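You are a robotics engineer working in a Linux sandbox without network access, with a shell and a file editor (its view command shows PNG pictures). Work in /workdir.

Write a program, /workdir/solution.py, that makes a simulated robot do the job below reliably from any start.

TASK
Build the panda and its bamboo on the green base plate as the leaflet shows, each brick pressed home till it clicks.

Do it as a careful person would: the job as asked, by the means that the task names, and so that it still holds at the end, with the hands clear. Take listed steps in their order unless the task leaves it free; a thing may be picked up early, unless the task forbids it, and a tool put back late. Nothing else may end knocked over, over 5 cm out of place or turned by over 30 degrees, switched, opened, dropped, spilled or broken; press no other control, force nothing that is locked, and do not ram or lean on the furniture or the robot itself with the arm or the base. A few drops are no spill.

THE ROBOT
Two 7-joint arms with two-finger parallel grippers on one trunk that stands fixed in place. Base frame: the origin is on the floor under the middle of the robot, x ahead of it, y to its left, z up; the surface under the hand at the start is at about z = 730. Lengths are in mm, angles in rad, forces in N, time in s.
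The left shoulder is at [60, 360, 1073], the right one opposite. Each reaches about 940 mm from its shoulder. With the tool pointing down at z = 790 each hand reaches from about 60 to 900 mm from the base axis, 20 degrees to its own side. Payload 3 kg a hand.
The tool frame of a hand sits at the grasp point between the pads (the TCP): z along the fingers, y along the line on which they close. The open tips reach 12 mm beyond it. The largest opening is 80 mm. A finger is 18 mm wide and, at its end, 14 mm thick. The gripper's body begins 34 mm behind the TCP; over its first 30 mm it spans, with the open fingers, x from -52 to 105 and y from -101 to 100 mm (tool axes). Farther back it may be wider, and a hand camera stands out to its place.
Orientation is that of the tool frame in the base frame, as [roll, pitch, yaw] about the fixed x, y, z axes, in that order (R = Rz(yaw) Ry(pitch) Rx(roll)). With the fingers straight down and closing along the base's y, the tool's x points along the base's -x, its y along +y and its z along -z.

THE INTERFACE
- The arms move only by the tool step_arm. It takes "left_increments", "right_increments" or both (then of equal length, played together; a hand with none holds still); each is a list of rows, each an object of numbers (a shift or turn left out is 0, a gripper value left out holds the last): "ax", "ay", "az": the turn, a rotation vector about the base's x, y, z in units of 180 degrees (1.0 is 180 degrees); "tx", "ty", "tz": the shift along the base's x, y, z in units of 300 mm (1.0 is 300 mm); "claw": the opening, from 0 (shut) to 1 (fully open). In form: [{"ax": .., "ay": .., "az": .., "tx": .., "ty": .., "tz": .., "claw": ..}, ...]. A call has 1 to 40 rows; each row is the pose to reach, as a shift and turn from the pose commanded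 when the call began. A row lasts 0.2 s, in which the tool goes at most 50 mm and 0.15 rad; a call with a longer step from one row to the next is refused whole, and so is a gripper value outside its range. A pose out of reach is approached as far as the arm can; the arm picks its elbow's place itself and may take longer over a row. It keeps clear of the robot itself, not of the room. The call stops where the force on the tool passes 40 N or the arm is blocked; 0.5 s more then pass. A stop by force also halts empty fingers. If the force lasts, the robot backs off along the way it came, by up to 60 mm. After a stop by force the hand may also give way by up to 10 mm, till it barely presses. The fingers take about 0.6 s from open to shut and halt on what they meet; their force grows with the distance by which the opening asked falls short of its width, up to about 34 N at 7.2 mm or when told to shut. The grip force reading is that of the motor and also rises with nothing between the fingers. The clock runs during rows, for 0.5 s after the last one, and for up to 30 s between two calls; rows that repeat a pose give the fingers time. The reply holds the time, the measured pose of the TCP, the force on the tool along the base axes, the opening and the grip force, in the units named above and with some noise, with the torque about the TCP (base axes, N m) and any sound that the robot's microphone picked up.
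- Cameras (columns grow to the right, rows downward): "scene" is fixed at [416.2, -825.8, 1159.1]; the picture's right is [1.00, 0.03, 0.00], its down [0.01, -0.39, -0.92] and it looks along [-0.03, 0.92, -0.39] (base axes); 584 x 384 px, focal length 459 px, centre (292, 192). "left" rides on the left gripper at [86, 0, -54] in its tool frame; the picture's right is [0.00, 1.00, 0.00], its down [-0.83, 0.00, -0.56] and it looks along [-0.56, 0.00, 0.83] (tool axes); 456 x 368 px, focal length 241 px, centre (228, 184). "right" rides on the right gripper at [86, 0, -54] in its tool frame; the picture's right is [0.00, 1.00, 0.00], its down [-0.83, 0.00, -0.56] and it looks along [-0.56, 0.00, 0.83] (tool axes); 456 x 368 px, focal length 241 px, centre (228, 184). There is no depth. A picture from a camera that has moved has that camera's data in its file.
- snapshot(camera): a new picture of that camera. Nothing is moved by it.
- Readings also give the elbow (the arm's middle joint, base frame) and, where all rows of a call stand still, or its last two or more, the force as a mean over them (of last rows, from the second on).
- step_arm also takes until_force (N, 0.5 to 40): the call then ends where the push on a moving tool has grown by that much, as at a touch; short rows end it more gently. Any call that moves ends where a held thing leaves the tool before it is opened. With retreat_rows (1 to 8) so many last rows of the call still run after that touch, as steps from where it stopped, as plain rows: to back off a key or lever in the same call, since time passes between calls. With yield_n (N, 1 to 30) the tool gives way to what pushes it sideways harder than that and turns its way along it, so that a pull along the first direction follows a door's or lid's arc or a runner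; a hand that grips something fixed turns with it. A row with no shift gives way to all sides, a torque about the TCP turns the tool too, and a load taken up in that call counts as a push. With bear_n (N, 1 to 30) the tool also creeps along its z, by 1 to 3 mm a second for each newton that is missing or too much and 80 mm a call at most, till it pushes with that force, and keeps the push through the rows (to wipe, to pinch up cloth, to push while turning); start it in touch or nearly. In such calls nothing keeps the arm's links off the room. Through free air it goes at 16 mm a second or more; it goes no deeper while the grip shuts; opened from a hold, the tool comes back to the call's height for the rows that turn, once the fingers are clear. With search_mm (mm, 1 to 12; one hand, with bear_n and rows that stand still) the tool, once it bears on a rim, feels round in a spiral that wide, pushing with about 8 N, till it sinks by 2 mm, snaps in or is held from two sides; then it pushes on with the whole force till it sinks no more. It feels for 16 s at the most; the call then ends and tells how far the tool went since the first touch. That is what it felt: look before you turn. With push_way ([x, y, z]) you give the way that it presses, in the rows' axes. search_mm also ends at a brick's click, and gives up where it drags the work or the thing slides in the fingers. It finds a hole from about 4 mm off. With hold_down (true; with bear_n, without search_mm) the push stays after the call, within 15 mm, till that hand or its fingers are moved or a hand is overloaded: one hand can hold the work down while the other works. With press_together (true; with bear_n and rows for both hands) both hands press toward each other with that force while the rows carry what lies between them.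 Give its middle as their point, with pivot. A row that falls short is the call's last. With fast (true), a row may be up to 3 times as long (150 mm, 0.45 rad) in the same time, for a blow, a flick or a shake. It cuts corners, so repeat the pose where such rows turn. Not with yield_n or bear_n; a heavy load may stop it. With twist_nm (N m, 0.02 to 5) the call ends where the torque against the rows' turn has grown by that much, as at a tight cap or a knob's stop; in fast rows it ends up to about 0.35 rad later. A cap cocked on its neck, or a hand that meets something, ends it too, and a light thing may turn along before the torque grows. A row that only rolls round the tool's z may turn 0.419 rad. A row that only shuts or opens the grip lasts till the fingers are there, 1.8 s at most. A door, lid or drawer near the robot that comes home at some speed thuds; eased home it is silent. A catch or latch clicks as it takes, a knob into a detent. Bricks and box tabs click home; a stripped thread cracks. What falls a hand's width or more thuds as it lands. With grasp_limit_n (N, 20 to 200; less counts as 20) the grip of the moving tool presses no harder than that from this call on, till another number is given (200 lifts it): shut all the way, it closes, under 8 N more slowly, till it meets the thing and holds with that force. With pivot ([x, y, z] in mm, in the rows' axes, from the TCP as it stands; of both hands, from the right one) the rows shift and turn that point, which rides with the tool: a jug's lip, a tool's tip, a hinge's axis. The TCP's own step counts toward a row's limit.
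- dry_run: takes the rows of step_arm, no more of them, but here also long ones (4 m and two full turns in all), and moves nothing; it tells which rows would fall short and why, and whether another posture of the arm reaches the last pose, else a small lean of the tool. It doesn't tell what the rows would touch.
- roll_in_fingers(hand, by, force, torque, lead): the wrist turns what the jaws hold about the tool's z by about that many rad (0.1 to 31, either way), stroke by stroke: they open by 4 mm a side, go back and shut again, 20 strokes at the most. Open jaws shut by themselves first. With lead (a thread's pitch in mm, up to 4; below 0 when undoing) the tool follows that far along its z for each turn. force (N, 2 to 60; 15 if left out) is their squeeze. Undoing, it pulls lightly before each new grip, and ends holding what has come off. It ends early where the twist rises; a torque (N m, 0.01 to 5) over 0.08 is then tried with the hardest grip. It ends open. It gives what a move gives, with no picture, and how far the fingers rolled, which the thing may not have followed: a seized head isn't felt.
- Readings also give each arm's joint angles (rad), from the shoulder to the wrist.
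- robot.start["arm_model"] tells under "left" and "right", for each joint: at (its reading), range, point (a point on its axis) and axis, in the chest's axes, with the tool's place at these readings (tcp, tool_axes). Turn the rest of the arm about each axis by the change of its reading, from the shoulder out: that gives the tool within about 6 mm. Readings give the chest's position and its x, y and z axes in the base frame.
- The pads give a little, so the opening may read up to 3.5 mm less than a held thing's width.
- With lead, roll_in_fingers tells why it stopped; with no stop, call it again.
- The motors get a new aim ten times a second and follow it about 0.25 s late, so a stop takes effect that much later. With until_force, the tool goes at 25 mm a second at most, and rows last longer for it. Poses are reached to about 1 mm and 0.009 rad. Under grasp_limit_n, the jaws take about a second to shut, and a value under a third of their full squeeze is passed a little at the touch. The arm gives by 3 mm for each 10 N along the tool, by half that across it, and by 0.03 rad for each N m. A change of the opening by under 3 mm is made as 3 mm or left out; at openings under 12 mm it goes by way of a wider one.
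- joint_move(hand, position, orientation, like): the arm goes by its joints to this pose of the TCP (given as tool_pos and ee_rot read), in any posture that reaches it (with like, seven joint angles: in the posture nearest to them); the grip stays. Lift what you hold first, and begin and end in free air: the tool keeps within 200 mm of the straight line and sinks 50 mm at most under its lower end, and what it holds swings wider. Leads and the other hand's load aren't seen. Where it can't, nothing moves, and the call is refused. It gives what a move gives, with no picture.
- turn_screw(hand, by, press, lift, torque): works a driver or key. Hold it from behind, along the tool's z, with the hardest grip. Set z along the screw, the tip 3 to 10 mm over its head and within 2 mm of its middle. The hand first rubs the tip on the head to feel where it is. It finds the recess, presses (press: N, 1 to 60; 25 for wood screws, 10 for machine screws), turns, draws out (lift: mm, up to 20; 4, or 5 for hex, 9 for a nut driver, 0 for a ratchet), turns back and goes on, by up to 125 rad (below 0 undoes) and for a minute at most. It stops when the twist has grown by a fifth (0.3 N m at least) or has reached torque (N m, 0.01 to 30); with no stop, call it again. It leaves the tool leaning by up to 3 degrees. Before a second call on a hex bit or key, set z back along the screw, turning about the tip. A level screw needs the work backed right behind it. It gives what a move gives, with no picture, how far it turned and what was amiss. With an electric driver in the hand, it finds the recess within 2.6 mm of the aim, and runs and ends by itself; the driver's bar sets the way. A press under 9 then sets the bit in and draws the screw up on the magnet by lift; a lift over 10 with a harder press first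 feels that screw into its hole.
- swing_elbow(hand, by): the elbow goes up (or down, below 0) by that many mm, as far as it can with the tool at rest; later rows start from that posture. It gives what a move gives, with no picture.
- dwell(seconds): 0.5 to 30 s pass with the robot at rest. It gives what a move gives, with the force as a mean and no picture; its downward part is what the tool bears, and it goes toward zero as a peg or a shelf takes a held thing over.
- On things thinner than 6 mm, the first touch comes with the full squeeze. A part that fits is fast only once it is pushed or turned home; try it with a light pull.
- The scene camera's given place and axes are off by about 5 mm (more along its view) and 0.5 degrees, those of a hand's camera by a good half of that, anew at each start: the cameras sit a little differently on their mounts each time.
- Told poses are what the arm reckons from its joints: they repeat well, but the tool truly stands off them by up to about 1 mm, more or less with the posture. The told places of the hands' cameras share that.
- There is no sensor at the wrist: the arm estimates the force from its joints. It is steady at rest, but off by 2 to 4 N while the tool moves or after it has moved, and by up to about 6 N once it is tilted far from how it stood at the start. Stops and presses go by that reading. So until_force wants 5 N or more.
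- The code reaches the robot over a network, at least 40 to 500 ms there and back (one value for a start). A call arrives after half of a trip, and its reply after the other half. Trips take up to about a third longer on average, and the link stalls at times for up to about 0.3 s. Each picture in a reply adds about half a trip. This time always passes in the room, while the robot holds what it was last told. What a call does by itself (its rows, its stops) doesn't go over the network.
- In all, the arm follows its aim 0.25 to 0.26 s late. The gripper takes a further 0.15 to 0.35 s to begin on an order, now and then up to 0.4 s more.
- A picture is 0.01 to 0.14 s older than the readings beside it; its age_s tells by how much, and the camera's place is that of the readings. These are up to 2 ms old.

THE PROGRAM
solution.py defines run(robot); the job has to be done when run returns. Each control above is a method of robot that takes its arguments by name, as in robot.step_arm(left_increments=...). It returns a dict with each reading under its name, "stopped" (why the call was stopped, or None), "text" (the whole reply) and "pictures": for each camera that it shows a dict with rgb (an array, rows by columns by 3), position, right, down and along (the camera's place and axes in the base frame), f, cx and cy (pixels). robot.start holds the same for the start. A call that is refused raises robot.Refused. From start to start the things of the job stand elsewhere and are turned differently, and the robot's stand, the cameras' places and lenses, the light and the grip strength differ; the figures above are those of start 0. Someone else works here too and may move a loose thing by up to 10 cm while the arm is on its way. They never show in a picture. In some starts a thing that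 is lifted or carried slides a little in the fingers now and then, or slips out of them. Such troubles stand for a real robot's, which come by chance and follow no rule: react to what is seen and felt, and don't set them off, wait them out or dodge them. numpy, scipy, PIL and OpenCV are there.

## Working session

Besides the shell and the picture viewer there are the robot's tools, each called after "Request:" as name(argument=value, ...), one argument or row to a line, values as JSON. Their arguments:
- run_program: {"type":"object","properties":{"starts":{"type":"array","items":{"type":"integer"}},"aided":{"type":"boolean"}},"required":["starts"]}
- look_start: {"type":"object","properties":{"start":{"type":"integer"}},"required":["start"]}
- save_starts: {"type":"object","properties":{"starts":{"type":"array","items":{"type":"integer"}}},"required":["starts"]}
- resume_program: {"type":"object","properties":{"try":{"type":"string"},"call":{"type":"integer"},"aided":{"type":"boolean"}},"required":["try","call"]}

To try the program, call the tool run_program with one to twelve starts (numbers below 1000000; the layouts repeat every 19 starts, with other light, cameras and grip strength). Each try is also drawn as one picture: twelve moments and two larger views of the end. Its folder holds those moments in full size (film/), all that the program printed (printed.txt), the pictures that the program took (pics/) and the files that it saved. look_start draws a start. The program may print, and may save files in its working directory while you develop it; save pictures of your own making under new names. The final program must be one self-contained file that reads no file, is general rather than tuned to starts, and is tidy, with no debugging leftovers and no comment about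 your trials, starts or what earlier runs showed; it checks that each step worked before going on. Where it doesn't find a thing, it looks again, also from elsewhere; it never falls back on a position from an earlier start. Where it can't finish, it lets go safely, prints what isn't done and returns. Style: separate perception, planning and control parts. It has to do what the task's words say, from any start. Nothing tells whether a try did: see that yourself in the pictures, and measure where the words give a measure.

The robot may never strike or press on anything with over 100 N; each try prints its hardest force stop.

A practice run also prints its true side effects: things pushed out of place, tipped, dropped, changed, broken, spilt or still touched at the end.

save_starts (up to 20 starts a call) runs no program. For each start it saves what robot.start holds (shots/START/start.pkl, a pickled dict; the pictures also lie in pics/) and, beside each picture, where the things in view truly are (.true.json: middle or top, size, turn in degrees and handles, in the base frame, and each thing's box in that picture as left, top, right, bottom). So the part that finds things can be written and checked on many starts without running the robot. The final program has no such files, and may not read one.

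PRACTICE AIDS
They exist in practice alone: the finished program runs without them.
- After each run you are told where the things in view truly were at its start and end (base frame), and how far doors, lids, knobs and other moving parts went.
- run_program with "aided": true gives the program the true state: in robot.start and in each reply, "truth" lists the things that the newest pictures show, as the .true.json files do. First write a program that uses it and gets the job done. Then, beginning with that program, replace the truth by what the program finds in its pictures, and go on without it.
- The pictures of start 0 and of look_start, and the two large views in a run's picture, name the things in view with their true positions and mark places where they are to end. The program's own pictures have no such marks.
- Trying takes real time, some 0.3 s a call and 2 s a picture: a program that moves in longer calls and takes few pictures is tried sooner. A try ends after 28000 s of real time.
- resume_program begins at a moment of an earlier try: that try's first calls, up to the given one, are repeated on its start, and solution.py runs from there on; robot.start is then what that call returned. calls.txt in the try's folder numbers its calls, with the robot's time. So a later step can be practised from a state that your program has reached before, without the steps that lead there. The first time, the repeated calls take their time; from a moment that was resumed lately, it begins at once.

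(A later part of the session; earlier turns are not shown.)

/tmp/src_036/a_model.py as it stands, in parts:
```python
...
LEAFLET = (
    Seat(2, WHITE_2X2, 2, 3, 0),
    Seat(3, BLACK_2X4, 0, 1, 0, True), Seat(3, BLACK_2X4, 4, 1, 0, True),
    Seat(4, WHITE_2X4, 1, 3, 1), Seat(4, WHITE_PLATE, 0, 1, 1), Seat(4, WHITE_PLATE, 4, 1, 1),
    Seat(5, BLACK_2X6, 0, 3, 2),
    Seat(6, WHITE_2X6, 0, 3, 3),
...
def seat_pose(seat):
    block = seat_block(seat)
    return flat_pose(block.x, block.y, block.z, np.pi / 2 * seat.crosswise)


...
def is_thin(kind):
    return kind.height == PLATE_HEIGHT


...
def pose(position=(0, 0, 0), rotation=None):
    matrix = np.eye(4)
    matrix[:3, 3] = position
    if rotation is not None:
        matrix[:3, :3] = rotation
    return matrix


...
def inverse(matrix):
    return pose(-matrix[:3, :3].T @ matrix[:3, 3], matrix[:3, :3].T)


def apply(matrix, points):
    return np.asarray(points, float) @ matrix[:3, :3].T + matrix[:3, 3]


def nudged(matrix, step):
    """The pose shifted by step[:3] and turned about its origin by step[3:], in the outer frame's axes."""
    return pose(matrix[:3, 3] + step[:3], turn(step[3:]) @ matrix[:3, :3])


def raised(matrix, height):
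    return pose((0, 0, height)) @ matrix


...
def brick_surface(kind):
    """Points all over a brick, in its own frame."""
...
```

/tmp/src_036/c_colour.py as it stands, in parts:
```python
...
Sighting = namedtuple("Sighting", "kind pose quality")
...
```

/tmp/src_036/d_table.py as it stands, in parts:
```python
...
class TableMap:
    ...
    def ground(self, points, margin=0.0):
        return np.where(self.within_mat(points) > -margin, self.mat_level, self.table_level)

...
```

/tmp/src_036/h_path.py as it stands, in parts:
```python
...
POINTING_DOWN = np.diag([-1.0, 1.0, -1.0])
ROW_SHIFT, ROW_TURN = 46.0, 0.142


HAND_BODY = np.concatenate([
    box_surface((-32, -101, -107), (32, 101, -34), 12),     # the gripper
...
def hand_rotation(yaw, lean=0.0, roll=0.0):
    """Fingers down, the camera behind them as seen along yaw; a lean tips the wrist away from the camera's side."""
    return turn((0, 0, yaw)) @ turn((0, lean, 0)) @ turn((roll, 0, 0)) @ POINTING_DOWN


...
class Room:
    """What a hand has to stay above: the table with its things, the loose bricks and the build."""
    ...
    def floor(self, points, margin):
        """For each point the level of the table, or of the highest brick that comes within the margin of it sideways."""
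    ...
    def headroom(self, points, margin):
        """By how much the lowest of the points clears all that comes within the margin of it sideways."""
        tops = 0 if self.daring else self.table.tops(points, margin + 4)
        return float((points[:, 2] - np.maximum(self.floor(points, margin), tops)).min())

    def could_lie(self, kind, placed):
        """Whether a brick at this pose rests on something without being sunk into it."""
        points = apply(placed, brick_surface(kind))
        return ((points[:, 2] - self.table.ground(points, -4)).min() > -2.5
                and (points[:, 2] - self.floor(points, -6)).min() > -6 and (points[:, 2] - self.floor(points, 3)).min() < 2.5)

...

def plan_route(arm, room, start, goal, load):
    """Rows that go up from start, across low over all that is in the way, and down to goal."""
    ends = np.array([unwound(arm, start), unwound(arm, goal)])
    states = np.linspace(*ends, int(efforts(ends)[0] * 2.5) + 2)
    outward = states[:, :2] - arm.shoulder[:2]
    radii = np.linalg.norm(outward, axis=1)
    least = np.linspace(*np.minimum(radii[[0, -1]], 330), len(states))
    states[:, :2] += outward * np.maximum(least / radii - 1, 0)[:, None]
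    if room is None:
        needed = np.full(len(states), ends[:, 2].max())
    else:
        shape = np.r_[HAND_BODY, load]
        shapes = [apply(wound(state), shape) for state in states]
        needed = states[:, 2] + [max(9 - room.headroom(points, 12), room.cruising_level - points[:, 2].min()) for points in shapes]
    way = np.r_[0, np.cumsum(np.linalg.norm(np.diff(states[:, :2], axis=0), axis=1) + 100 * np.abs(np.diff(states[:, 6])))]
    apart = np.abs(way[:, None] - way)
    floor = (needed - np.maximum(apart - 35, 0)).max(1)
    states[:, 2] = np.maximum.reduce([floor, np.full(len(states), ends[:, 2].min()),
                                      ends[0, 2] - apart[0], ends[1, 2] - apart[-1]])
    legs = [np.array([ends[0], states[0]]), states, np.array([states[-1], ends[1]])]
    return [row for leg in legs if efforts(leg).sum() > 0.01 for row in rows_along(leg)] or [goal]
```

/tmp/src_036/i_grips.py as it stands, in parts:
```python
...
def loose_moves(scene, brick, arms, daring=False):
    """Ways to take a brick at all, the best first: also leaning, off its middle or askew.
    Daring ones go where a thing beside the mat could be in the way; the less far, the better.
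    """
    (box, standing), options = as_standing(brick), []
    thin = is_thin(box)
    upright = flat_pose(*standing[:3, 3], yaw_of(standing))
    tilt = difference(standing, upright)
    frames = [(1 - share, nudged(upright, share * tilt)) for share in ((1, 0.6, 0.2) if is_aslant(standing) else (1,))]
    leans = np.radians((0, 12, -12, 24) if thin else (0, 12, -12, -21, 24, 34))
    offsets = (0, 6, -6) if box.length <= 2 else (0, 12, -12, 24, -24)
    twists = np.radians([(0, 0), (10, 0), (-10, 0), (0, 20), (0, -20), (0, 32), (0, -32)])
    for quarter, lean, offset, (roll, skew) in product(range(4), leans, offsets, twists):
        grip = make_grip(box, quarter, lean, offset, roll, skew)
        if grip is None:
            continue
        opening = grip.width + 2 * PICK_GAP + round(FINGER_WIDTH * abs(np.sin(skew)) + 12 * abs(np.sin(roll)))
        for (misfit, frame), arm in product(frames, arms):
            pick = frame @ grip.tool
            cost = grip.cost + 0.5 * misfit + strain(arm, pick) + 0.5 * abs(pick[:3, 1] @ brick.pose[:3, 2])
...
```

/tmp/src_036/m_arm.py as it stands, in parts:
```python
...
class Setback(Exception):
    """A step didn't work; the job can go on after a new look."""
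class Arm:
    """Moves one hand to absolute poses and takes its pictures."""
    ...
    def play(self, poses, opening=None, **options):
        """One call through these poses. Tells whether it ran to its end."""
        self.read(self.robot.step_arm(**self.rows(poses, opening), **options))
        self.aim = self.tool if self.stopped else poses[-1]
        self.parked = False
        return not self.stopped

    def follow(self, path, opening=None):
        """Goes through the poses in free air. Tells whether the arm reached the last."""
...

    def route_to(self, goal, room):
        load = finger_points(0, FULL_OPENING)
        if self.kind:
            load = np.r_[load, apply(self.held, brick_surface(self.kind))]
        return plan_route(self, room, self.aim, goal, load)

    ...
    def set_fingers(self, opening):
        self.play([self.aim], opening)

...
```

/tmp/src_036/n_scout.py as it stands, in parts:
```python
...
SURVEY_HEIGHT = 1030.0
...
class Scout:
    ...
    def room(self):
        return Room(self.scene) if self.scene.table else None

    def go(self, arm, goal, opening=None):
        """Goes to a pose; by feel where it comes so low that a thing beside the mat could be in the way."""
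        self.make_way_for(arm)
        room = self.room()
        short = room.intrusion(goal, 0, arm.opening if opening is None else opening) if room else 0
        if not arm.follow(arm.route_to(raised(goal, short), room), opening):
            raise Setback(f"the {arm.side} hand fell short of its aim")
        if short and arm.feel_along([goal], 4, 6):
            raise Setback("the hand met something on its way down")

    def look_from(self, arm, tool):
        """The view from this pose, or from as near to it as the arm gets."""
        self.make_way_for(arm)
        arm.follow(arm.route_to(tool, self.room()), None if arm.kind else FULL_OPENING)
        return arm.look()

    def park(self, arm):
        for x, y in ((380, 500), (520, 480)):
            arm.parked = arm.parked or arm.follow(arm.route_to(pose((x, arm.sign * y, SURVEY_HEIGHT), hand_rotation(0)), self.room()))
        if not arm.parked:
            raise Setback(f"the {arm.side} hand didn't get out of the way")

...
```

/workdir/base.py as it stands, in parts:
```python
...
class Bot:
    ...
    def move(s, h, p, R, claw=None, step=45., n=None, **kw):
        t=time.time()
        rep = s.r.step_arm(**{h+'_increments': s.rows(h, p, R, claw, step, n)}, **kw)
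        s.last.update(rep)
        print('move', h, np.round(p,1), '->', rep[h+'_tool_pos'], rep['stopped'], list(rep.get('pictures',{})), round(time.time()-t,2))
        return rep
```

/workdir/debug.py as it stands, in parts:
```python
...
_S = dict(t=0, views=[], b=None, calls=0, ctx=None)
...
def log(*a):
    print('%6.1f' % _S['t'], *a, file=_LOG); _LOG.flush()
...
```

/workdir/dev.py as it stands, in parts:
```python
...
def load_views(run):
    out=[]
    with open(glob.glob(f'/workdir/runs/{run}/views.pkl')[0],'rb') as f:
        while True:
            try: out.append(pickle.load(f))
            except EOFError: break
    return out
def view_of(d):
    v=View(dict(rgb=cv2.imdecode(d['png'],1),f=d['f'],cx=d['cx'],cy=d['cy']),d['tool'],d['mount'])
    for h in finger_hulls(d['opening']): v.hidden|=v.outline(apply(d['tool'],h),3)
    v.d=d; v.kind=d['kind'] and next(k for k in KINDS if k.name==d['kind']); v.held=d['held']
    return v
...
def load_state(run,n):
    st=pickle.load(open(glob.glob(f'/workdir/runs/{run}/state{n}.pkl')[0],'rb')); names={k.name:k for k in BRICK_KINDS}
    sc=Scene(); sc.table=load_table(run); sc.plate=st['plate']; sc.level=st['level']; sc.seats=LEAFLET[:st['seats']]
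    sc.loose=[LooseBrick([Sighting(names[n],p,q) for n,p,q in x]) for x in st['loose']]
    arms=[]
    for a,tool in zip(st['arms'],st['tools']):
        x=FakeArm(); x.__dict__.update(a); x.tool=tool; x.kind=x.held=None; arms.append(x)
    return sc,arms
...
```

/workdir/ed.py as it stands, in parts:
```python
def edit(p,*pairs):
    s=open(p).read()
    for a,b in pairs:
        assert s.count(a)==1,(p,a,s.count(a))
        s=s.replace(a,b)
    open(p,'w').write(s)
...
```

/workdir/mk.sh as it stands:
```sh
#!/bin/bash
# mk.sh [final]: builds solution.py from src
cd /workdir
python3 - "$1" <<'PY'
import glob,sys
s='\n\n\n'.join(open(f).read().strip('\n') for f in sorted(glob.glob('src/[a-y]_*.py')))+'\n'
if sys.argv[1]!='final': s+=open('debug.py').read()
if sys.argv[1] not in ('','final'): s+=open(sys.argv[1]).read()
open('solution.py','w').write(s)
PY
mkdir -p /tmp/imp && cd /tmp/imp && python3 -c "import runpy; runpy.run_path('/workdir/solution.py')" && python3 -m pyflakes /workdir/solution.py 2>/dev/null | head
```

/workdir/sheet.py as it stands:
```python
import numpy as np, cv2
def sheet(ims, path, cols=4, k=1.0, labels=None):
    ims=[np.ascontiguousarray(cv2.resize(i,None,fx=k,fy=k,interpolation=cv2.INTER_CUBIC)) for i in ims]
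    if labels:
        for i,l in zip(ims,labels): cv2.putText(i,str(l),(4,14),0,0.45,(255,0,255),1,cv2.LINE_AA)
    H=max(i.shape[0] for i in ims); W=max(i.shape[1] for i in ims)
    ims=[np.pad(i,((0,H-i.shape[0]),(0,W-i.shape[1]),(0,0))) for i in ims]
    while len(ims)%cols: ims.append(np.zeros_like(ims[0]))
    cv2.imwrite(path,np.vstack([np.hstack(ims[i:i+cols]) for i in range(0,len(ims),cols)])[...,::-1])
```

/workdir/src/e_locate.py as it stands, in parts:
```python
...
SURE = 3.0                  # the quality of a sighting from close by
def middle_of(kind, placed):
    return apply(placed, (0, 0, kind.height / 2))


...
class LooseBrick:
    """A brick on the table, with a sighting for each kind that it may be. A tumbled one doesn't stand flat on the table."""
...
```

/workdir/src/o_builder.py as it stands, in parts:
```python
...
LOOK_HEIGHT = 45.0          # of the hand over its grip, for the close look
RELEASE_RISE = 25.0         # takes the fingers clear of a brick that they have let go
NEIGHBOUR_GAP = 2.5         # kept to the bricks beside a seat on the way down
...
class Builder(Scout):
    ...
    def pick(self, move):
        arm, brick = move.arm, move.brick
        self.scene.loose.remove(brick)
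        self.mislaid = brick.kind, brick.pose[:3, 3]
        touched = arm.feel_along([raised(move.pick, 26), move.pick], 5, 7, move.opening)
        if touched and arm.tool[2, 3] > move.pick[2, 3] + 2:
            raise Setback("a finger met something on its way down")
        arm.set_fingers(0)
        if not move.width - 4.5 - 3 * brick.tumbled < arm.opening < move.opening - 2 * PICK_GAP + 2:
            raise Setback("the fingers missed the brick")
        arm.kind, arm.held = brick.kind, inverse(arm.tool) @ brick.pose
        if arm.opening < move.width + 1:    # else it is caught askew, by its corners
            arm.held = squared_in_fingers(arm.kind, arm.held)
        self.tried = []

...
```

```bash
cd /workdir; for s in 128:11 131:9 124:4 122:14; do ./lg 037_start${s%:*} ${s#*:} 99 170 | grep -v "stray fit.*None\|build None\|unreachable" | awk '/INJECTED/{p=1} p' | awk '!/stray fit/ || /\(.(0\.[6-9]|1\.)/' | awk '!/ build /' | head -22; echo; done
```

```text
 850.6 SETBACK INJECTED loss at the seat
 859.5 strays white 1x2 [98, 99] near [588.8 -118.2 736.2] 230 [584.7 -113.7 845.6] [535.2 -135.2 785.5] [496 -149 742.2]
 871.2 strays white 1x2 [100, 101, 102] near [584.7 -113.7 845.6] 80 [589.3 -115.7 839.9] [634 -97 782.2] [616 -151 767.2]
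 871.2 stray fit white 1x2 [589.3 -115.7 839.9] ('1.05', array([588.9, -114.4, 829.7]), 'z', array([0.1, 0 , 10 ]))
 871.2 EXAMINE True False
 871.2 move left white 1x2 RELOCATE [471.8 471.6 749.7] w 32.0 lean 0 up [0 0 1]
 886.7 #103 identify white 1x2 -> [472.6 471.9 730.1] [0.8 0.3 -0.2 0 0 3.6]
 889.9 feel 7 free
 891.7 laying [0 0 1] True lean 0 [0 -0 10]
 928.4 feel 5 touch
 930.6 move left white 1x2 RELOCATE [478.1 14.7 755.7] w 32.0 lean 0 up [0 0 1]
 935.7 #104 identify white 1x2 -> [478.5 14.5 736.1] [0.4 -0.2 -0.1 0 -0.1 5.1]
 938.8 feel 7 free
 940.5 laying [0 0 1] True lean 0 [-0 -0 10]
 974.5 feel 5 touch
 976.9 move left white 1x2 RELOCATE [479 -22.3 755.7] w 32.0 lean 0 up [0 0 1]
 981.5 #105 identify white 1x2 -> [478.5 -22.3 736.1] [-0.5 -0 -0.1 -0 -0.1 -3.1]
 984.6 feel 7 free
 985.8 laying [0 0 1] True lean 0 [-0 0 10]
1020.5 feel 5 touch
1022.6 move left white 1x2 RELOCATE [477.5 14.1 755.7] w 32.0 lean 0 up [0 0 1]
1028.0 #106 identify white 1x2 -> [477.8 14.1 736.1] [0.3 -0.1 -0.1 0 -0.2 2.9]

 736.8 SETBACK INJECTED loss at the seat
 747.7 strays black 1x2 [64, 65] near [622.9 176.4 735.8] 230 [625 167 843]
 763.4 strays black 1x2 [66, 67, 68] near [625 167 843] 80 [628 164 835.8]
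 763.4 stray fit black 1x2 [628 164 835.8] ('1.04', array([619.5, 172.4, 828.4]), 'z', array([-0.1, 0.6, 10 ]))
 763.4 EXAMINE True False
 790.8 strays black 1x2 [69, 70] near [567.4 146.8 735.8] 230 [556 88.7 752 ] [544 128 861]
 806.9 strays black 1x2 [71, 72, 73] near [556 88.7 752 ] 80 [556 98 745.8] [508 59 856.8] [599.2 138.2 828 ]
 806.9 stray fit black 1x2 [556 98 745.8] ('1.01', array([556.9, 90.5, 756.5]), 'z', array([-0.1, -0 , 10 ]))
 806.9 EXAMINE True False
 806.9 move left black 1x2 RELOCATE [556 89.5 768 ] w 32.0 lean 12 up [0 0 1]
 843.3 feel 7 touch
 845.1 laying [0 0 1] True lean 12 [0 -0 10]
 880.0 feel 5 touch
 908.4 strays black 1x2 [74, 75] near [567.3 146.6 735.8] 230 [496.5 14.9 748.3] [503.2 63 828.3] [555.6 92 835.3] [574 128 865.8]
 923.7 strays black 1x2 [76, 77, 78] near [496.5 14.9 748.3] 80 [495.1 12.6 747.9] [550 44 856.8]
 923.7 stray fit black 1x2 [495.1 12.6 747.9] ('1.16', array([495.9, 13.2, 745.6]), 'z', array([0.1, 0.1, 10 ]))
 923.7 EXAMINE True False
 961.9 strays black 1x2 [79, 80] near [567.3 146.6 735.8] 230 [496.3 14.9 748.1] [503.3 63.2 828.3] [554.9 92 835.1] [574 128 865.8]

 361.0 SETBACK INJECTED loss at the seat
 376.2 #30 SEARCH None
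 376.2 #31 SEARCH None
 376.2 strays white 2x2 plate [30, 31] near [417.5 -138.9 736.3] 230
 394.9 strays white 2x2 plate [32, 33, 34] near [481.6 -122.1 766.3] 80
 394.9 stray fit white 2x2 plate [474.6 -162.3 752.2] ('0.10', array([468.2, -174.1, 747.1]), 'z', array([1.8, -2.7, 9.5]))
 394.9 stray fit white 2x2 plate [505 -97.5 752.2] ('0.10', array([504.5, -84.7, 768.5]), 'z', array([0.9, -3.7, 9.3]))
 394.9 stray fit white 2x2 plate [489.4 -113.9 771.4] ('0.09', array([478.7, -121.6, 777.5]), 'z', array([0.9, -3.9, 9.2]))
 394.9 EXAMINE False True
 446.2 #38 SEARCH None
 446.2 stock 14 of 15 B1x2(551 253 736 q2.3) G2x2(590 -371 736 q2.2) B2x6(529 -310 736 q2.2) W2x2p(606 317 736 q2.2) W2x2(521 306 736 q2.2) B2x2(649 -192 736 q2.1) B2x2(6
 446.2 strays white 2x2 plate [35, 36, 37, 38, 39, 40, 41, 42] near [417.5 -138.9 736.3] 1200 [803.3 46.7 755.6]
 469.1 strays white 2x2 plate [43, 44, 45] near [803.3 46.7 755.6] 80
 469.1 EXAMINE False False
 469.1 SETBACK a white 2x2 plate isn't to be found
 475.9 move left white 2x2 plate RELOCATE [608 315.5 751.5] w 32.0 lean 12 up [0 0 1]
 480.1 #46 identify white 2x2 plate -> [607.3 318 736.4] [0.3 0.9 -0.1 -0 0 -4.1]
 483.7 feel 7 free
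 522.7 laying [0 0 1] True lean 12 [-0 -0 10]
 528.6 feel 5 touch
 530.9 move left white 2x2 plate direct [477.5 14.2 749.7] w 32.0 lean 0 up [0 0 1]
 533.0 #47 identify white 2x2 plate -> [477.5 14.6 736.3] [-0 0.3 0 -0.1 -0.1 1.5]

 775.9 SETBACK INJECTED loss at the seat
 785.0 strays black 2x2 [69, 70] near [366.3 -196.7 735.8] 230 [387.6 -144.8 749.1] [361 -177 823.8] [346 -223 745.8] [400 -210.4 756.6]
 799.9 strays black 2x2 [71, 72, 73] near [387.6 -144.8 749.1] 80 [356.2 -149.1 860.3] [332 -109 748.8]
 799.9 EXAMINE False False
 819.5 strays black 2x2 [74, 75, 76] near [361 -177 823.8] 80 [396 -140 881.8]
 819.5 EXAMINE False False
 837.7 strays black 2x2 [77, 78, 79] near [346 -223 745.8] 80 [331 -196 862.8] [339.6 -156.3 801.8]
 837.7 EXAMINE False False
 857.2 strays black 2x2 [80, 81, 82] near [431.5 -210.3 765.8] 80 [418 -142 853.8]
 857.2 stray fit black 2x2 [393.7 -252.4 758.1] ('0.12', array([419.5, -247.5, 774.8]), 'z', array([0.6, -3.8, 9.2]))
 857.2 stray fit black 2x2 [423.1 -202.8 873.3] ('0.13', array([433.5, -191.9, 869.7]), 'z', array([1.2, 3.4, 9.3]))
 857.2 EXAMINE False True
 910.2 #83 SEARCH None
 910.2 #86 SEARCH None
 910.2 stock 8 of 5 G2x2(408 -359 735 q2.2) B2x2(321 291 735 q2.2) G2x2(318 -83 735 q2.0) O2x2(423 379 732 q1.9 t13) B1x2(357 -22 735 q1.5) W1x2(358 -42 735 q1.4) W1x2(36
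 910.2 strays black 2x2 [83, 84, 85, 86, 87, 88, 89, 90] near [366.3 -196.7 735.8] 1200 [354.4 -27.7 749.9] [334 -64 748.8] [340 -184 859.8] [454 -184 757.8] [334 -228 88
 934.3 strays black 2x2 [91, 92, 93] near [354.4 -27.7 749.9] 80 [353.5 -31 748.6] [330 -67 753.8]
 934.3 stray fit black 2x2 [353.5 -31 748.6] ('0.93', array([355.7, -31.4, 752.5]), 'z', array([-0.3, 9.9, -1.1]))
 934.3 EXAMINE True False
 944.4 move right black 2x2 RELOCATE [355.6 -25.9 762.4] w 32.0 lean 58 up [-0 0 1]
 951.8 feel 7 touch
 951.8 SETBACK a finger met something on its way down
```

```bash
cd /workdir; awk '/== seat 14 /{p=1} p{print; n++} n>16{exit}' runs/037_start122/log.txt | cut -c1-200; echo; awk '/== seat 4 /{p=1} p{print; n++} n>36{exit}' runs/037_start124/log.txt | tail -24 | cut -c1-200; cat dev.py; ls runs/037_start122/film runs/037_start124/film
```

```text
 758.9 == seat 14 black 2x2 brick cpu 84 20:23:29 call 452
 758.9  move right black 2x2 brick direct [596.3 -17.6 755.2] w 32.0 lean 0 up [0. 0. 1.]
 762.4  #67 identify black 2x2 brick ->  [597.  -15.9 735.7] [  0.7   1.7   0.    0.1  -0.1 -48. ]
 765.5    feel 7 free left [-0.2 -0.2 -0.1] F [1.  2.2 0.8] w 43.6
 767.3    fingers 0 31.0
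 770.7  #68 held 0.61 [-0.  -0.2 -1.1 -0.8 -0.1  0.4]
 770.7  #68 build 0.69 [-1.8 -0.5  0.5 -4.3  1.3 -2.6]
 772.8    feel 7 free left [-0.4 -0.4 -0.1] F [1.3 1.2 1.1] w 31.0 rel [-0.  -0.4  8.9] [-4.9  2.4 -3.7]
 775.9    HEARD click
 775.9    feel 19.2 touch left [0.7 0.4 8.3] F [ 0.6  0.  -1.8] w 31.0 rel [-0.1 -0.4 -0. ] [-2.9  2.4 -3.7]
 775.9 SETBACK INJECTED loss at the seat
 777.4    fingers 40.0 40.0
 785.0  #69 build 0.52 [ -0.   -1.1   0.5  -3.    1.2 -10.3]
 785.0  strays black 2x2 brick [69, 70] near [ 366.3 -196.7  735.8] 230 [ 387.6 -144.8  749.1] [ 361.  -177.   823.8] [ 346.  -223.   745.8] [ 400.  -210.4  756.6]
 799.9  strays black 2x2 brick [71, 72, 73] near [ 387.6 -144.8  749.1] 80 [ 356.2 -149.1  860.3] [ 332.  -109.   748.8]
 799.9   stray fit black 2x2 brick [ 356.2 -149.1  860.3] ('0.24', array([ 348.6, -167.9,  849.6]), 'z', array([-5.7,  5.3, -6.3]))
 799.9   stray fit black 2x2 brick [ 332.  -109.   748.8] ('0.37', array([ 336.3, -107.6,  766.5]), 'z', array([-9.6,  0.4, -2.6]))

 302.3    fingers 43.4 43.8
 304.1    fingers 0 30.8
 305.5    fingers 43.4 43.8
 307.4    fingers 0 30.8
 308.8    fingers 43.4 43.8
 310.7    fingers 0 30.8
 312.0    fingers 43.4 43.8
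 313.9    fingers 0 30.8
 315.3    fingers 43.4 43.8
 317.2    fingers 0 30.8
 318.6    fingers 43.4 43.8
 320.4    fingers 0 30.8
 321.8    fingers 43.4 43.8
 323.7    fingers 0 30.8
 325.1    fingers 43.4 43.8
 326.9    fingers 0 30.8
 328.3    fingers 43.4 43.8
 330.2    fingers 0 30.8
 330.2    laying [0. 0. 1.] True lean 0 [ 0.  0. 10.]
 336.3    feel 5 touch left [0.3 0.9 4.8] F [ 0.5 -0.3  1.1] w 30.8
 338.0    fingers 39.8 39.8
 339.0  move left white 2x2 plate direct [478.4  -3.2 749.7] w 32.0 lean 0 up [0. 0. 1.]
 341.2  #28 identify white 2x2 plate ->  [478.4  -3.7 736.4] [ 0.  -0.5  0.1  0.  -0.1 -0.5]
 344.5    feel 7 free left [ 0.  -0.4  0. ] F [ 0.2 -0.2  1.1] w 42.8
import glob, pickle, time
exec(''.join(open(f).read() for f in sorted(glob.glob('/workdir/src/[a-y]_*.py'))))
from sheet import sheet
np.set_printoptions(precision=2,suppress=True,linewidth=170)
def told_camera(p):
    M=np.stack([p['right'],p['down'],p['along']],1); U,_,V=np.linalg.svd(M)
    return pose(p['position'],U@V)
def draw(view, items, k=4, crop=None, pad=12):
    im=cv2.resize(view.rgb,None,fx=k,fy=k,interpolation=cv2.INTER_CUBIC)
    allp=[]
    for it in items:
        m,T=it[:2]; idx=m.seen(view,T,it[2] if len(it)>2 else None)
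        px=view.project(apply(T,m.points[idx])); allp.append(px)
        for q,g in zip((px+0.5)*k-0.5,1-m.on_box[idx].astype(int)):
            cv2.circle(im,(int(q[0]*16),int(q[1]*16)),16,[(255,0,0),(255,255,0),(255,0,255),(0,255,255)][g],-1,cv2.LINE_AA,4)
    if crop is True:
        a=np.concatenate(allp); lo=np.maximum(a.min(0)-pad,0).astype(int)*k; hi=(a.max(0)+pad).astype(int)*k
        return im[lo[1]:hi[1],lo[0]:hi[0]]
    if crop: return im[crop[1]*k:crop[3]*k,crop[0]*k:crop[2]*k]
    return im
def kind_of(name):
    n=name.replace('two','2').replace('-by-','x').replace('four','4').replace('six','6').replace('one','1').replace('building ','')
    return next((k for k in globals().values() if isinstance(k,Kind) and k.name==n),ORANGE_2X2)
def truth_pose(t):
    k=kind_of(t['name']); return flat_pose(t['centre'][0],t['centre'][1],t['centre'][2]-(k.height+4.2)/2-0.3,np.radians(t['yaw']))
KINDS=[k for k in list(globals().values()) if isinstance(k,Kind)]
def make_view(p,mount=None,grow=8):
    v=View(p,p['tool'],inverse(p['tool'])@told_camera(p) if mount is None else mount)
    for h in finger_hulls(p['opening']): v.hidden|=v.outline(apply(p['tool'],h),grow)
    return v
def paint(maps):
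    C=dict(mat=(0,0,160),wood=(110,80,30),green=(0,255,0),orange=(255,140,0),white=(255,255,255),black=(255,0,255))
    return np.clip(sum(maps[k][...,None]*np.array(c) for k,c in C.items()),0,255).astype(np.uint8)
def load_views(run):
    out=[]
    with open(glob.glob(f'/workdir/runs/{run}/views.pkl')[0],'rb') as f:
        while True:
            try: out.append(pickle.load(f))
            except EOFError: break
    return out
def view_of(d):
    v=View(dict(rgb=cv2.imdecode(d['png'],1),f=d['f'],cx=d['cx'],cy=d['cy']),d['tool'],d['mount'])
    for h in finger_hulls(d['opening']): v.hidden|=v.outline(apply(d['tool'],h),3)
    v.d=d; v.kind=d['kind'] and next(k for k in KINDS if k.name==d['kind']); v.held=d['held']
    return v
def load_table(run):
    t=TableMap.__new__(TableMap); t.__dict__=pickle.load(open(glob.glob(f'/workdir/runs/{run}/table.pkl')[0],'rb'))
    t.places = t.ORIGIN + t.CELL * np.dstack(np.mgrid[:t.SHAPE[0], :t.SHAPE[1]]); return t
class FakeArm: pass
def load_state(run,n):
    st=pickle.load(open(glob.glob(f'/workdir/runs/{run}/state{n}.pkl')[0],'rb')); names={k.name:k for k in BRICK_KINDS}
    sc=Scene(); sc.table=load_table(run); sc.plate=st['plate']; sc.level=st['level']; sc.seats=LEAFLET[:st['seats']]
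    sc.loose=[LooseBrick([Sighting(names[n],p,q) for n,p,q in x]) for x in st['loose']]
    arms=[]
    for a,tool in zip(st['arms'],st['tools']):
        x=FakeArm(); x.__dict__.update(a); x.tool=tool; x.kind=x.held=None; arms.append(x)
    return sc,arms
def map_image(sc,k=2):
    t=sc.table; im=np.zeros(t.SHAPE+(3,),np.uint8); im[t.top]=(70,50,20); im[t.within_mat(t.places)>0]=(40,60,110)
    h=t.height>0; im[h]=cv2.applyColorMap(np.uint8(np.clip(t.height*2.5,0,255)),cv2.COLORMAP_JET)[...,::-1][h]
    im=cv2.resize(im,None,fx=k,fy=k,interpolation=cv2.INTER_NEAREST)
    for c in [b.corners() for b in sc.loose]+[apply(sc.plate,loose_model(BASE_PLATE).corners())]:
        cv2.polylines(im,[cv2.convexHull(np.int32(((c[:,:2]-t.ORIGIN)/3*k)[:,::-1]))],True,(255,255,255))
    return im[:270*k][::-1,::-1]
runs/037_start122/film:
00_0s.png
01_41s.png
02_102s.png
03_143s.png
04_207s.png
05_290s.png
06_359s.png
07_496s.png
08_690s.png
09_856s.png
10_1003s.png
11_1128s.png

runs/037_start124/film:
00_0s.png
01_24s.png
02_51s.png
03_80s.png
04_122s.png
05_152s.png
06_200s.png
07_279s.png
08_346s.png
09_470s.png
10_581s.png
11_696s.png
```

```bash
cd /workdir; rm -f v/*.png; awk '/== seat 4 /{p=1} p{print; n++} n>70{exit}' runs/037_start124/log.txt | tail -35 | head -16 | cut -c1-200; cat sheet.py; cat > t.py <<'E'
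from dev import *
V={d['n']:d for d in load_views('037_start122')}
ims=[view_of(V[n]).rgb for n in (68,69,70,71,72,73)]
for n in (68,69,70,71,72,73): print(n,V[n]['t'],V[n]['side'],V[n]['tool'][:3,3],V[n]['opening'])
cv2.imwrite('v/a.png',np.vstack([np.hstack(ims[:3]),np.hstack(ims[3:])])[...,::-1])
E
python3 t.py
```

```text
 344.5    feel 7 free left [ 0.  -0.4  0. ] F [ 0.2 -0.2  1.1] w 42.8
 346.4    fingers 0 30.8
 347.7    fingers 42.8 42.8
 349.6    fingers 0 30.2
 354.6  #29 held 0.63 [ -0.2  -0.1  -2.3 -24.8   0.1   0. ]
 354.6  #29 build 0.66 [-0.3  0.8  0.3  1.3  0.4  0.5]
 357.3    feel 7 free left [-0.2  0.2 -0.1] F [ 0.6 -0.4  2.2] w 30.4 rel [0.7 0.2 8.9] [ 2.1 -1.6 -4.5]
 361.0    feel 19.2 touch left [ 1.8 -3.4 13.4] F [-0.3  1.   0.7] w 30.4 rel [0.3 0.5 0.9] [ 0.1 -1.6 -4.5]
 361.0 SETBACK INJECTED loss at the seat
 362.7    fingers 39.4 39.4
 376.2  #30 build None None
 376.2  #30 build None None
 376.2  #30 build None None
 376.2  #30 build None None
 376.2  #30 build None None
 376.2  #30 build None None
import numpy as np, cv2
def sheet(ims, path, cols=4, k=1.0, labels=None):
    ims=[np.ascontiguousarray(cv2.resize(i,None,fx=k,fy=k,interpolation=cv2.INTER_CUBIC)) for i in ims]
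    if labels:
        for i,l in zip(ims,labels): cv2.putText(i,str(l),(4,14),0,0.45,(255,0,255),1,cv2.LINE_AA)
    H=max(i.shape[0] for i in ims); W=max(i.shape[1] for i in ims)
    ims=[np.pad(i,((0,H-i.shape[0]),(0,W-i.shape[1]),(0,0))) for i in ims]
    while len(ims)%cols: ims.append(np.zeros_like(ims[0]))
    cv2.imwrite(path,np.vstack([np.hstack(ims[i:i+cols]) for i in range(0,len(ims),cols)])[...,::-1])
68 770.7 right [ 367.7 -197.3  898.7] 31.0
69 781.1 right [ 365.3 -198.   971.5] 79.9
70 785.0 right [ 423.  -241.1  960.1] 79.9
71 789.5 right [ 398.  -125.8  866.8] 79.9
72 793.5 right [ 423.9 -167.9  921.4] 79.9
73 799.9 right [ 348.2 -126.5  920.7] 79.9
```

View /workdir/v/a.png

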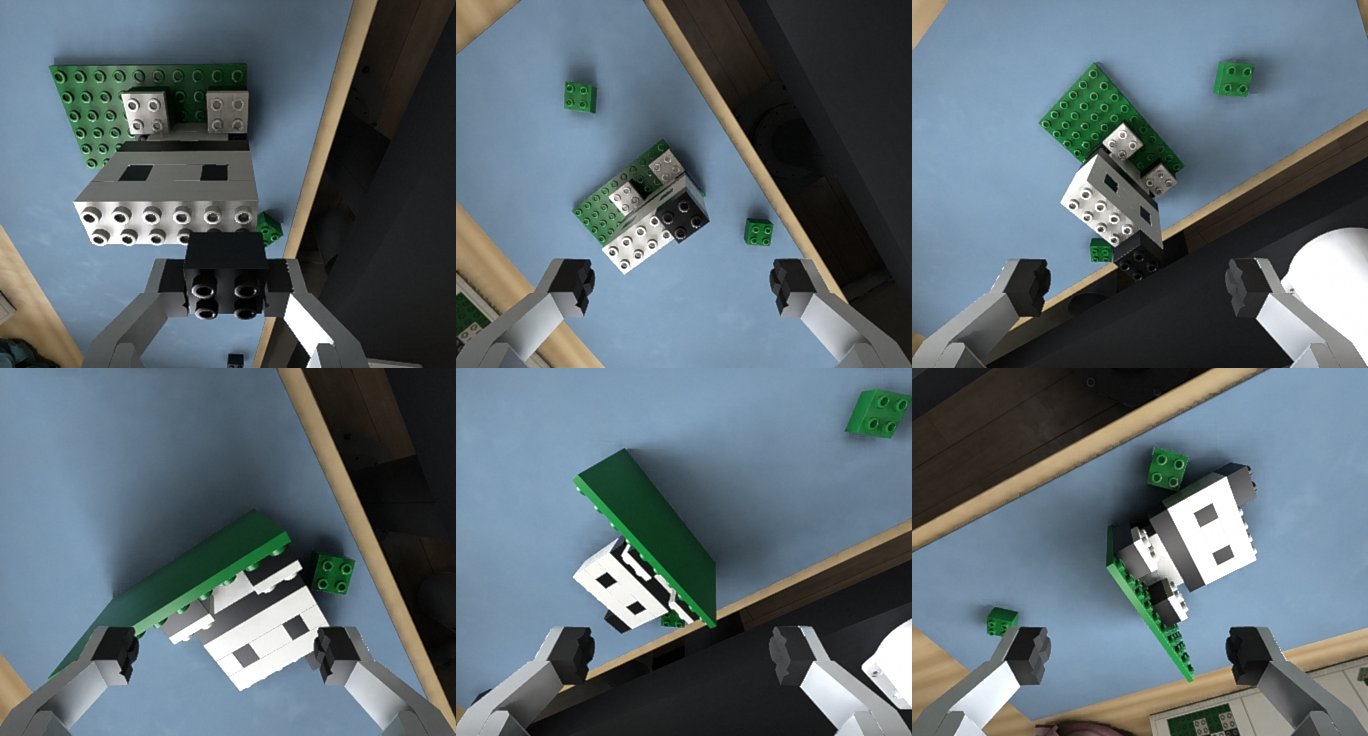

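```bash
cd /workdir; python3 - <<'E'
import glob,re,collections
C=collections.Counter(); D=collections.Counter()
for f in glob.glob('runs/03[2-5]_*/log.txt'):
    thin=False; w=0
    for l in open(f):
        if ' move ' in l: thin='plate' in l; w=float(l.split(' w ')[1].split()[0]); first=True
        m=re.search(r'fingers 0 (\S+)',l)
        if m and w and first:
            first=False; (C if thin else D)[round(float(m[1])-w,1)]+=1
print(sorted(C.items())); print(sorted(D.items()))
E
```

```text
[(-2.0, 1), (-1.8, 4), (-1.6, 2), (-1.4, 7), (-1.3, 31), (-1.2, 30), (-1.1, 9), (-1.0, 20), (-0.9, 3), (-0.8, 4), (10.0, 1), (10.2, 1), (10.3, 1), (10.4, 1)]
[(-32.0, 1), (-1.6, 8), (-1.4, 59), (-1.3, 175), (-1.2, 243), (-1.1, 118), (-1.0, 123), (-0.9, 39), (-0.8, 23), (-0.7, 6), (-0.6, 9), (-0.5, 2), (-0.3, 1), (-0.2, 2), (0.1, 1), (0.2, 2), (2.0, 1)]
```

```bash
cd /workdir; python3 - <<'E'
from ed import *
edit('src/o_builder.py',
('''        arm.set_fingers(0)
        if not move.width - 4.5''','''        arm.set_fingers(0)
        for _ in range(3):                  # a thin plate that is caught cocked sinks into the pads, and may cling to them
            if is_thin(brick.kind) and PAD_GIVE < move.width - arm.opening < 4.5:
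                arm.set_fingers(move.opening)
                arm.set_fingers(0)
        if not move.width - 4.5'''),
('''RELEASE_RISE = 25.0 ''','''PAD_GIVE = 1.5              # by which the opening may read under the width of a brick that is held square
RELEASE_RISE = 25.0 '''))
edit('src/i_grips.py',
('''    offsets = (0, 6, -6) if box.length <= 2 else (0, 12, -12, 24, -24)
''','''    offsets = (0, 12, -12, 24, -24) if box.length > 2 else (0, 6, -6) if box.width > 1 else (0, 4.5, -4.5)
'''))
edit('src/h_path.py',
('''        points = apply(placed, brick_surface(kind))
        return ((points[:, 2] - self.table.ground(points, -4)).min() > -2.5
''','''        points, middle = apply(placed, brick_surface(kind)), middle_of(kind, placed)
        return ((points[:, 2] - self.table.ground(points, -4)).min() > -2.5 and middle[2] - self.floor(middle[None], -2)[0] > -4
'''),
('''def plan_route(arm, room, start, goal, load):
    """Rows that go up from start, across low over all that is in the way, and down to goal."""''',
'''def plan_route(arm, room, start, goal, load, clearance):
    """Rows that go up from start, across with this clearance over all that is in the way, and down to goal."""'''),
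('''        needed = states[:, 2] + [max(9 - room.headroom(points, 12), room.cruising_level - points[:, 2].min()) for points in shapes]
''','''        needed = states[:, 2] + [max(clearance - room.headroom(points, 12), room.cruising_level - points[:, 2].min())
                                 for points in shapes]
'''),
('''ROW_SHIFT, ROW_TURN = 46.0, 0.142
''','''ROW_SHIFT, ROW_TURN = 46.0, 0.142
CLOSE_CLEARANCE = 9.0
WIDE_CLEARANCE = 45.0       # also clears a brick that has fallen onto the build
'''))
edit('src/m_arm.py',
('def route_to(self, goal, room):','def route_to(self, goal, room, clearance):'),
('plan_route(self, room, self.aim, goal, load)','plan_route(self, room, self.aim, goal, load, clearance)'))
edit('src/n_scout.py',
('arm.route_to(raised(goal, short), room)','arm.route_to(raised(goal, short), room, CLOSE_CLEARANCE)'),
('arm.route_to(tool, self.room())','arm.route_to(tool, self.room(), WIDE_CLEARANCE)'),
('''            arm.parked = arm.parked or arm.follow(arm.route_to(pose((x, arm.sign * y, SURVEY_HEIGHT), hand_rotation(0)), self.room()))
''','''            aside = pose((x, arm.sign * y, SURVEY_HEIGHT), hand_rotation(0))
            arm.parked = arm.parked or arm.follow(arm.route_to(aside, self.room(), WIDE_CLEARANCE))
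'''))
E
cat > t.py <<'E'
from dev import *
for run,n in (('037_start123',10),('037_start127',12),('037_start128',11),('037_start129',11),('037_start131',9),('037_start122',14)):
    sc,arms=load_state(run,n); seat=LEAFLET[n]
    for dz in (0.7,4.5):
        b=LooseBrick([Sighting(seat.kind,nudged(sc.plate@seat_pose(seat),np.r_[0.4,-0.3,dz,0.01,0.03,0.01]),SURE)],tumbled=True)
        print(run,'could lie',Room(sc).could_lie(seat.kind,b.pose),'seated',Room(sc).could_lie(LEAFLET[n-1].kind,nudged(sc.plate@seat_pose(LEAFLET[n-1]),np.r_[2,1,1,.05,.11,0])),end=' ')
        sc.loose.append(b)
        m=next(loose_moves(sc,b,arms),None); print(m and (m.arm.side,m.width,(inverse(b.pose)@m.pick)[:3,3]))
        sc.loose.remove(b)
E
python3 t.py
```

```text
037_start123 could lie True seated False ('left', np.float64(32.0), array([ 0. , -4.5, 19.5]))
037_start123 could lie True seated False ('left', np.float64(32.0), array([ 0. , -4.5, 19.5]))
037_start127 could lie True seated False ('right', np.float64(32.0), array([ 0. , -4.5, 19.5]))
037_start127 could lie True seated False ('right', np.float64(32.0), array([ 0. , -4.5, 19.5]))
037_start128 could lie True seated False ('left', np.float64(32.0), array([ 0. ,  4.5, 19.5]))
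037_start128 could lie True seated False ('left', np.float64(32.0), array([ 0. ,  4.5, 19.5]))
037_start129 could lie True seated False ('left', np.float64(32.0), array([ 0. ,  4.5, 19.5]))
037_start129 could lie True seated False ('left', np.float64(32.0), array([ 0. ,  4.5, 19.5]))
037_start131 could lie True seated False ('left', np.float64(32.0), array([ 0. ,  4.5, 19.5]))
037_start131 could lie True seated False ('left', np.float64(32.0), array([ 0. ,  4.5, 19.5]))
037_start122 could lie True seated False ('right', np.float64(32.0), array([ 0. , -0. , 19.5]))
037_start122 could lie True seated False ('right', np.float64(32.0), array([ 0. , -0. , 19.5]))
```

```bash
cd /workdir; cat > x_fault.py <<'E'

# experiment: cocked thin plates, and bricks left on their seats without being counted
import random
_rng = random.Random(); PAD_GIVE = 10
_fingers0 = Arm.set_fingers
def _fingers1(arm, opening):
    before = arm.opening
    _fingers0(arm, opening)
    if opening == 0 and sys._getframe(1).f_code.co_name == 'pick' and is_thin(sys._getframe(1).f_locals['brick'].kind) and sys._getframe(1).f_locals['move'].place is not None:
        for _ in range(16):
            if arm.opening < 30.45: break
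            _fingers0(arm, before); _fingers0(arm, 0)
        log('COCKED', arm.opening)
    if opening == 0 and sys._getframe(1).f_code.co_name == 'leave_seated' and arm.opening > 5: log('CLUNG', arm.opening)
Arm.set_fingers = _fingers1
_engaged0 = Builder.is_engaged
def _engaged1(b, arm, home):
    if sys._getframe(1).f_code.co_name == 'seat_held' and not is_thin(arm.kind) and _rng.random() < (0.2 if 9 <= len(b.scene.seats) <= 15 else 0.03):
        b.mislaid = arm.kind, home[:3, 3]; arm.kind = arm.held = None
        raise Setback('INJECTED loss at the seat')
    r = _engaged0(b, arm, home)
    if sys._getframe(1).f_code.co_name == 'advance': log('INPLACE', r)
    return r
Builder.is_engaged = _engaged1
_lower0 = Builder.lower_onto
def _lower1(b, arm, home, away):
    if _rng.random() < 0.05:
        w = arm.opening; arm.play([arm.aim] * 3, w + 5); arm.play([arm.aim], 0); arm.kind = arm.held = None
        raise Setback('INJECTED drop over the seat')
    return _lower0(b, arm, home, away)
Builder.lower_onto = _lower1
_S['patience'] = 500
E
./mk.sh x_fault.py
```

```text
(no output)
```

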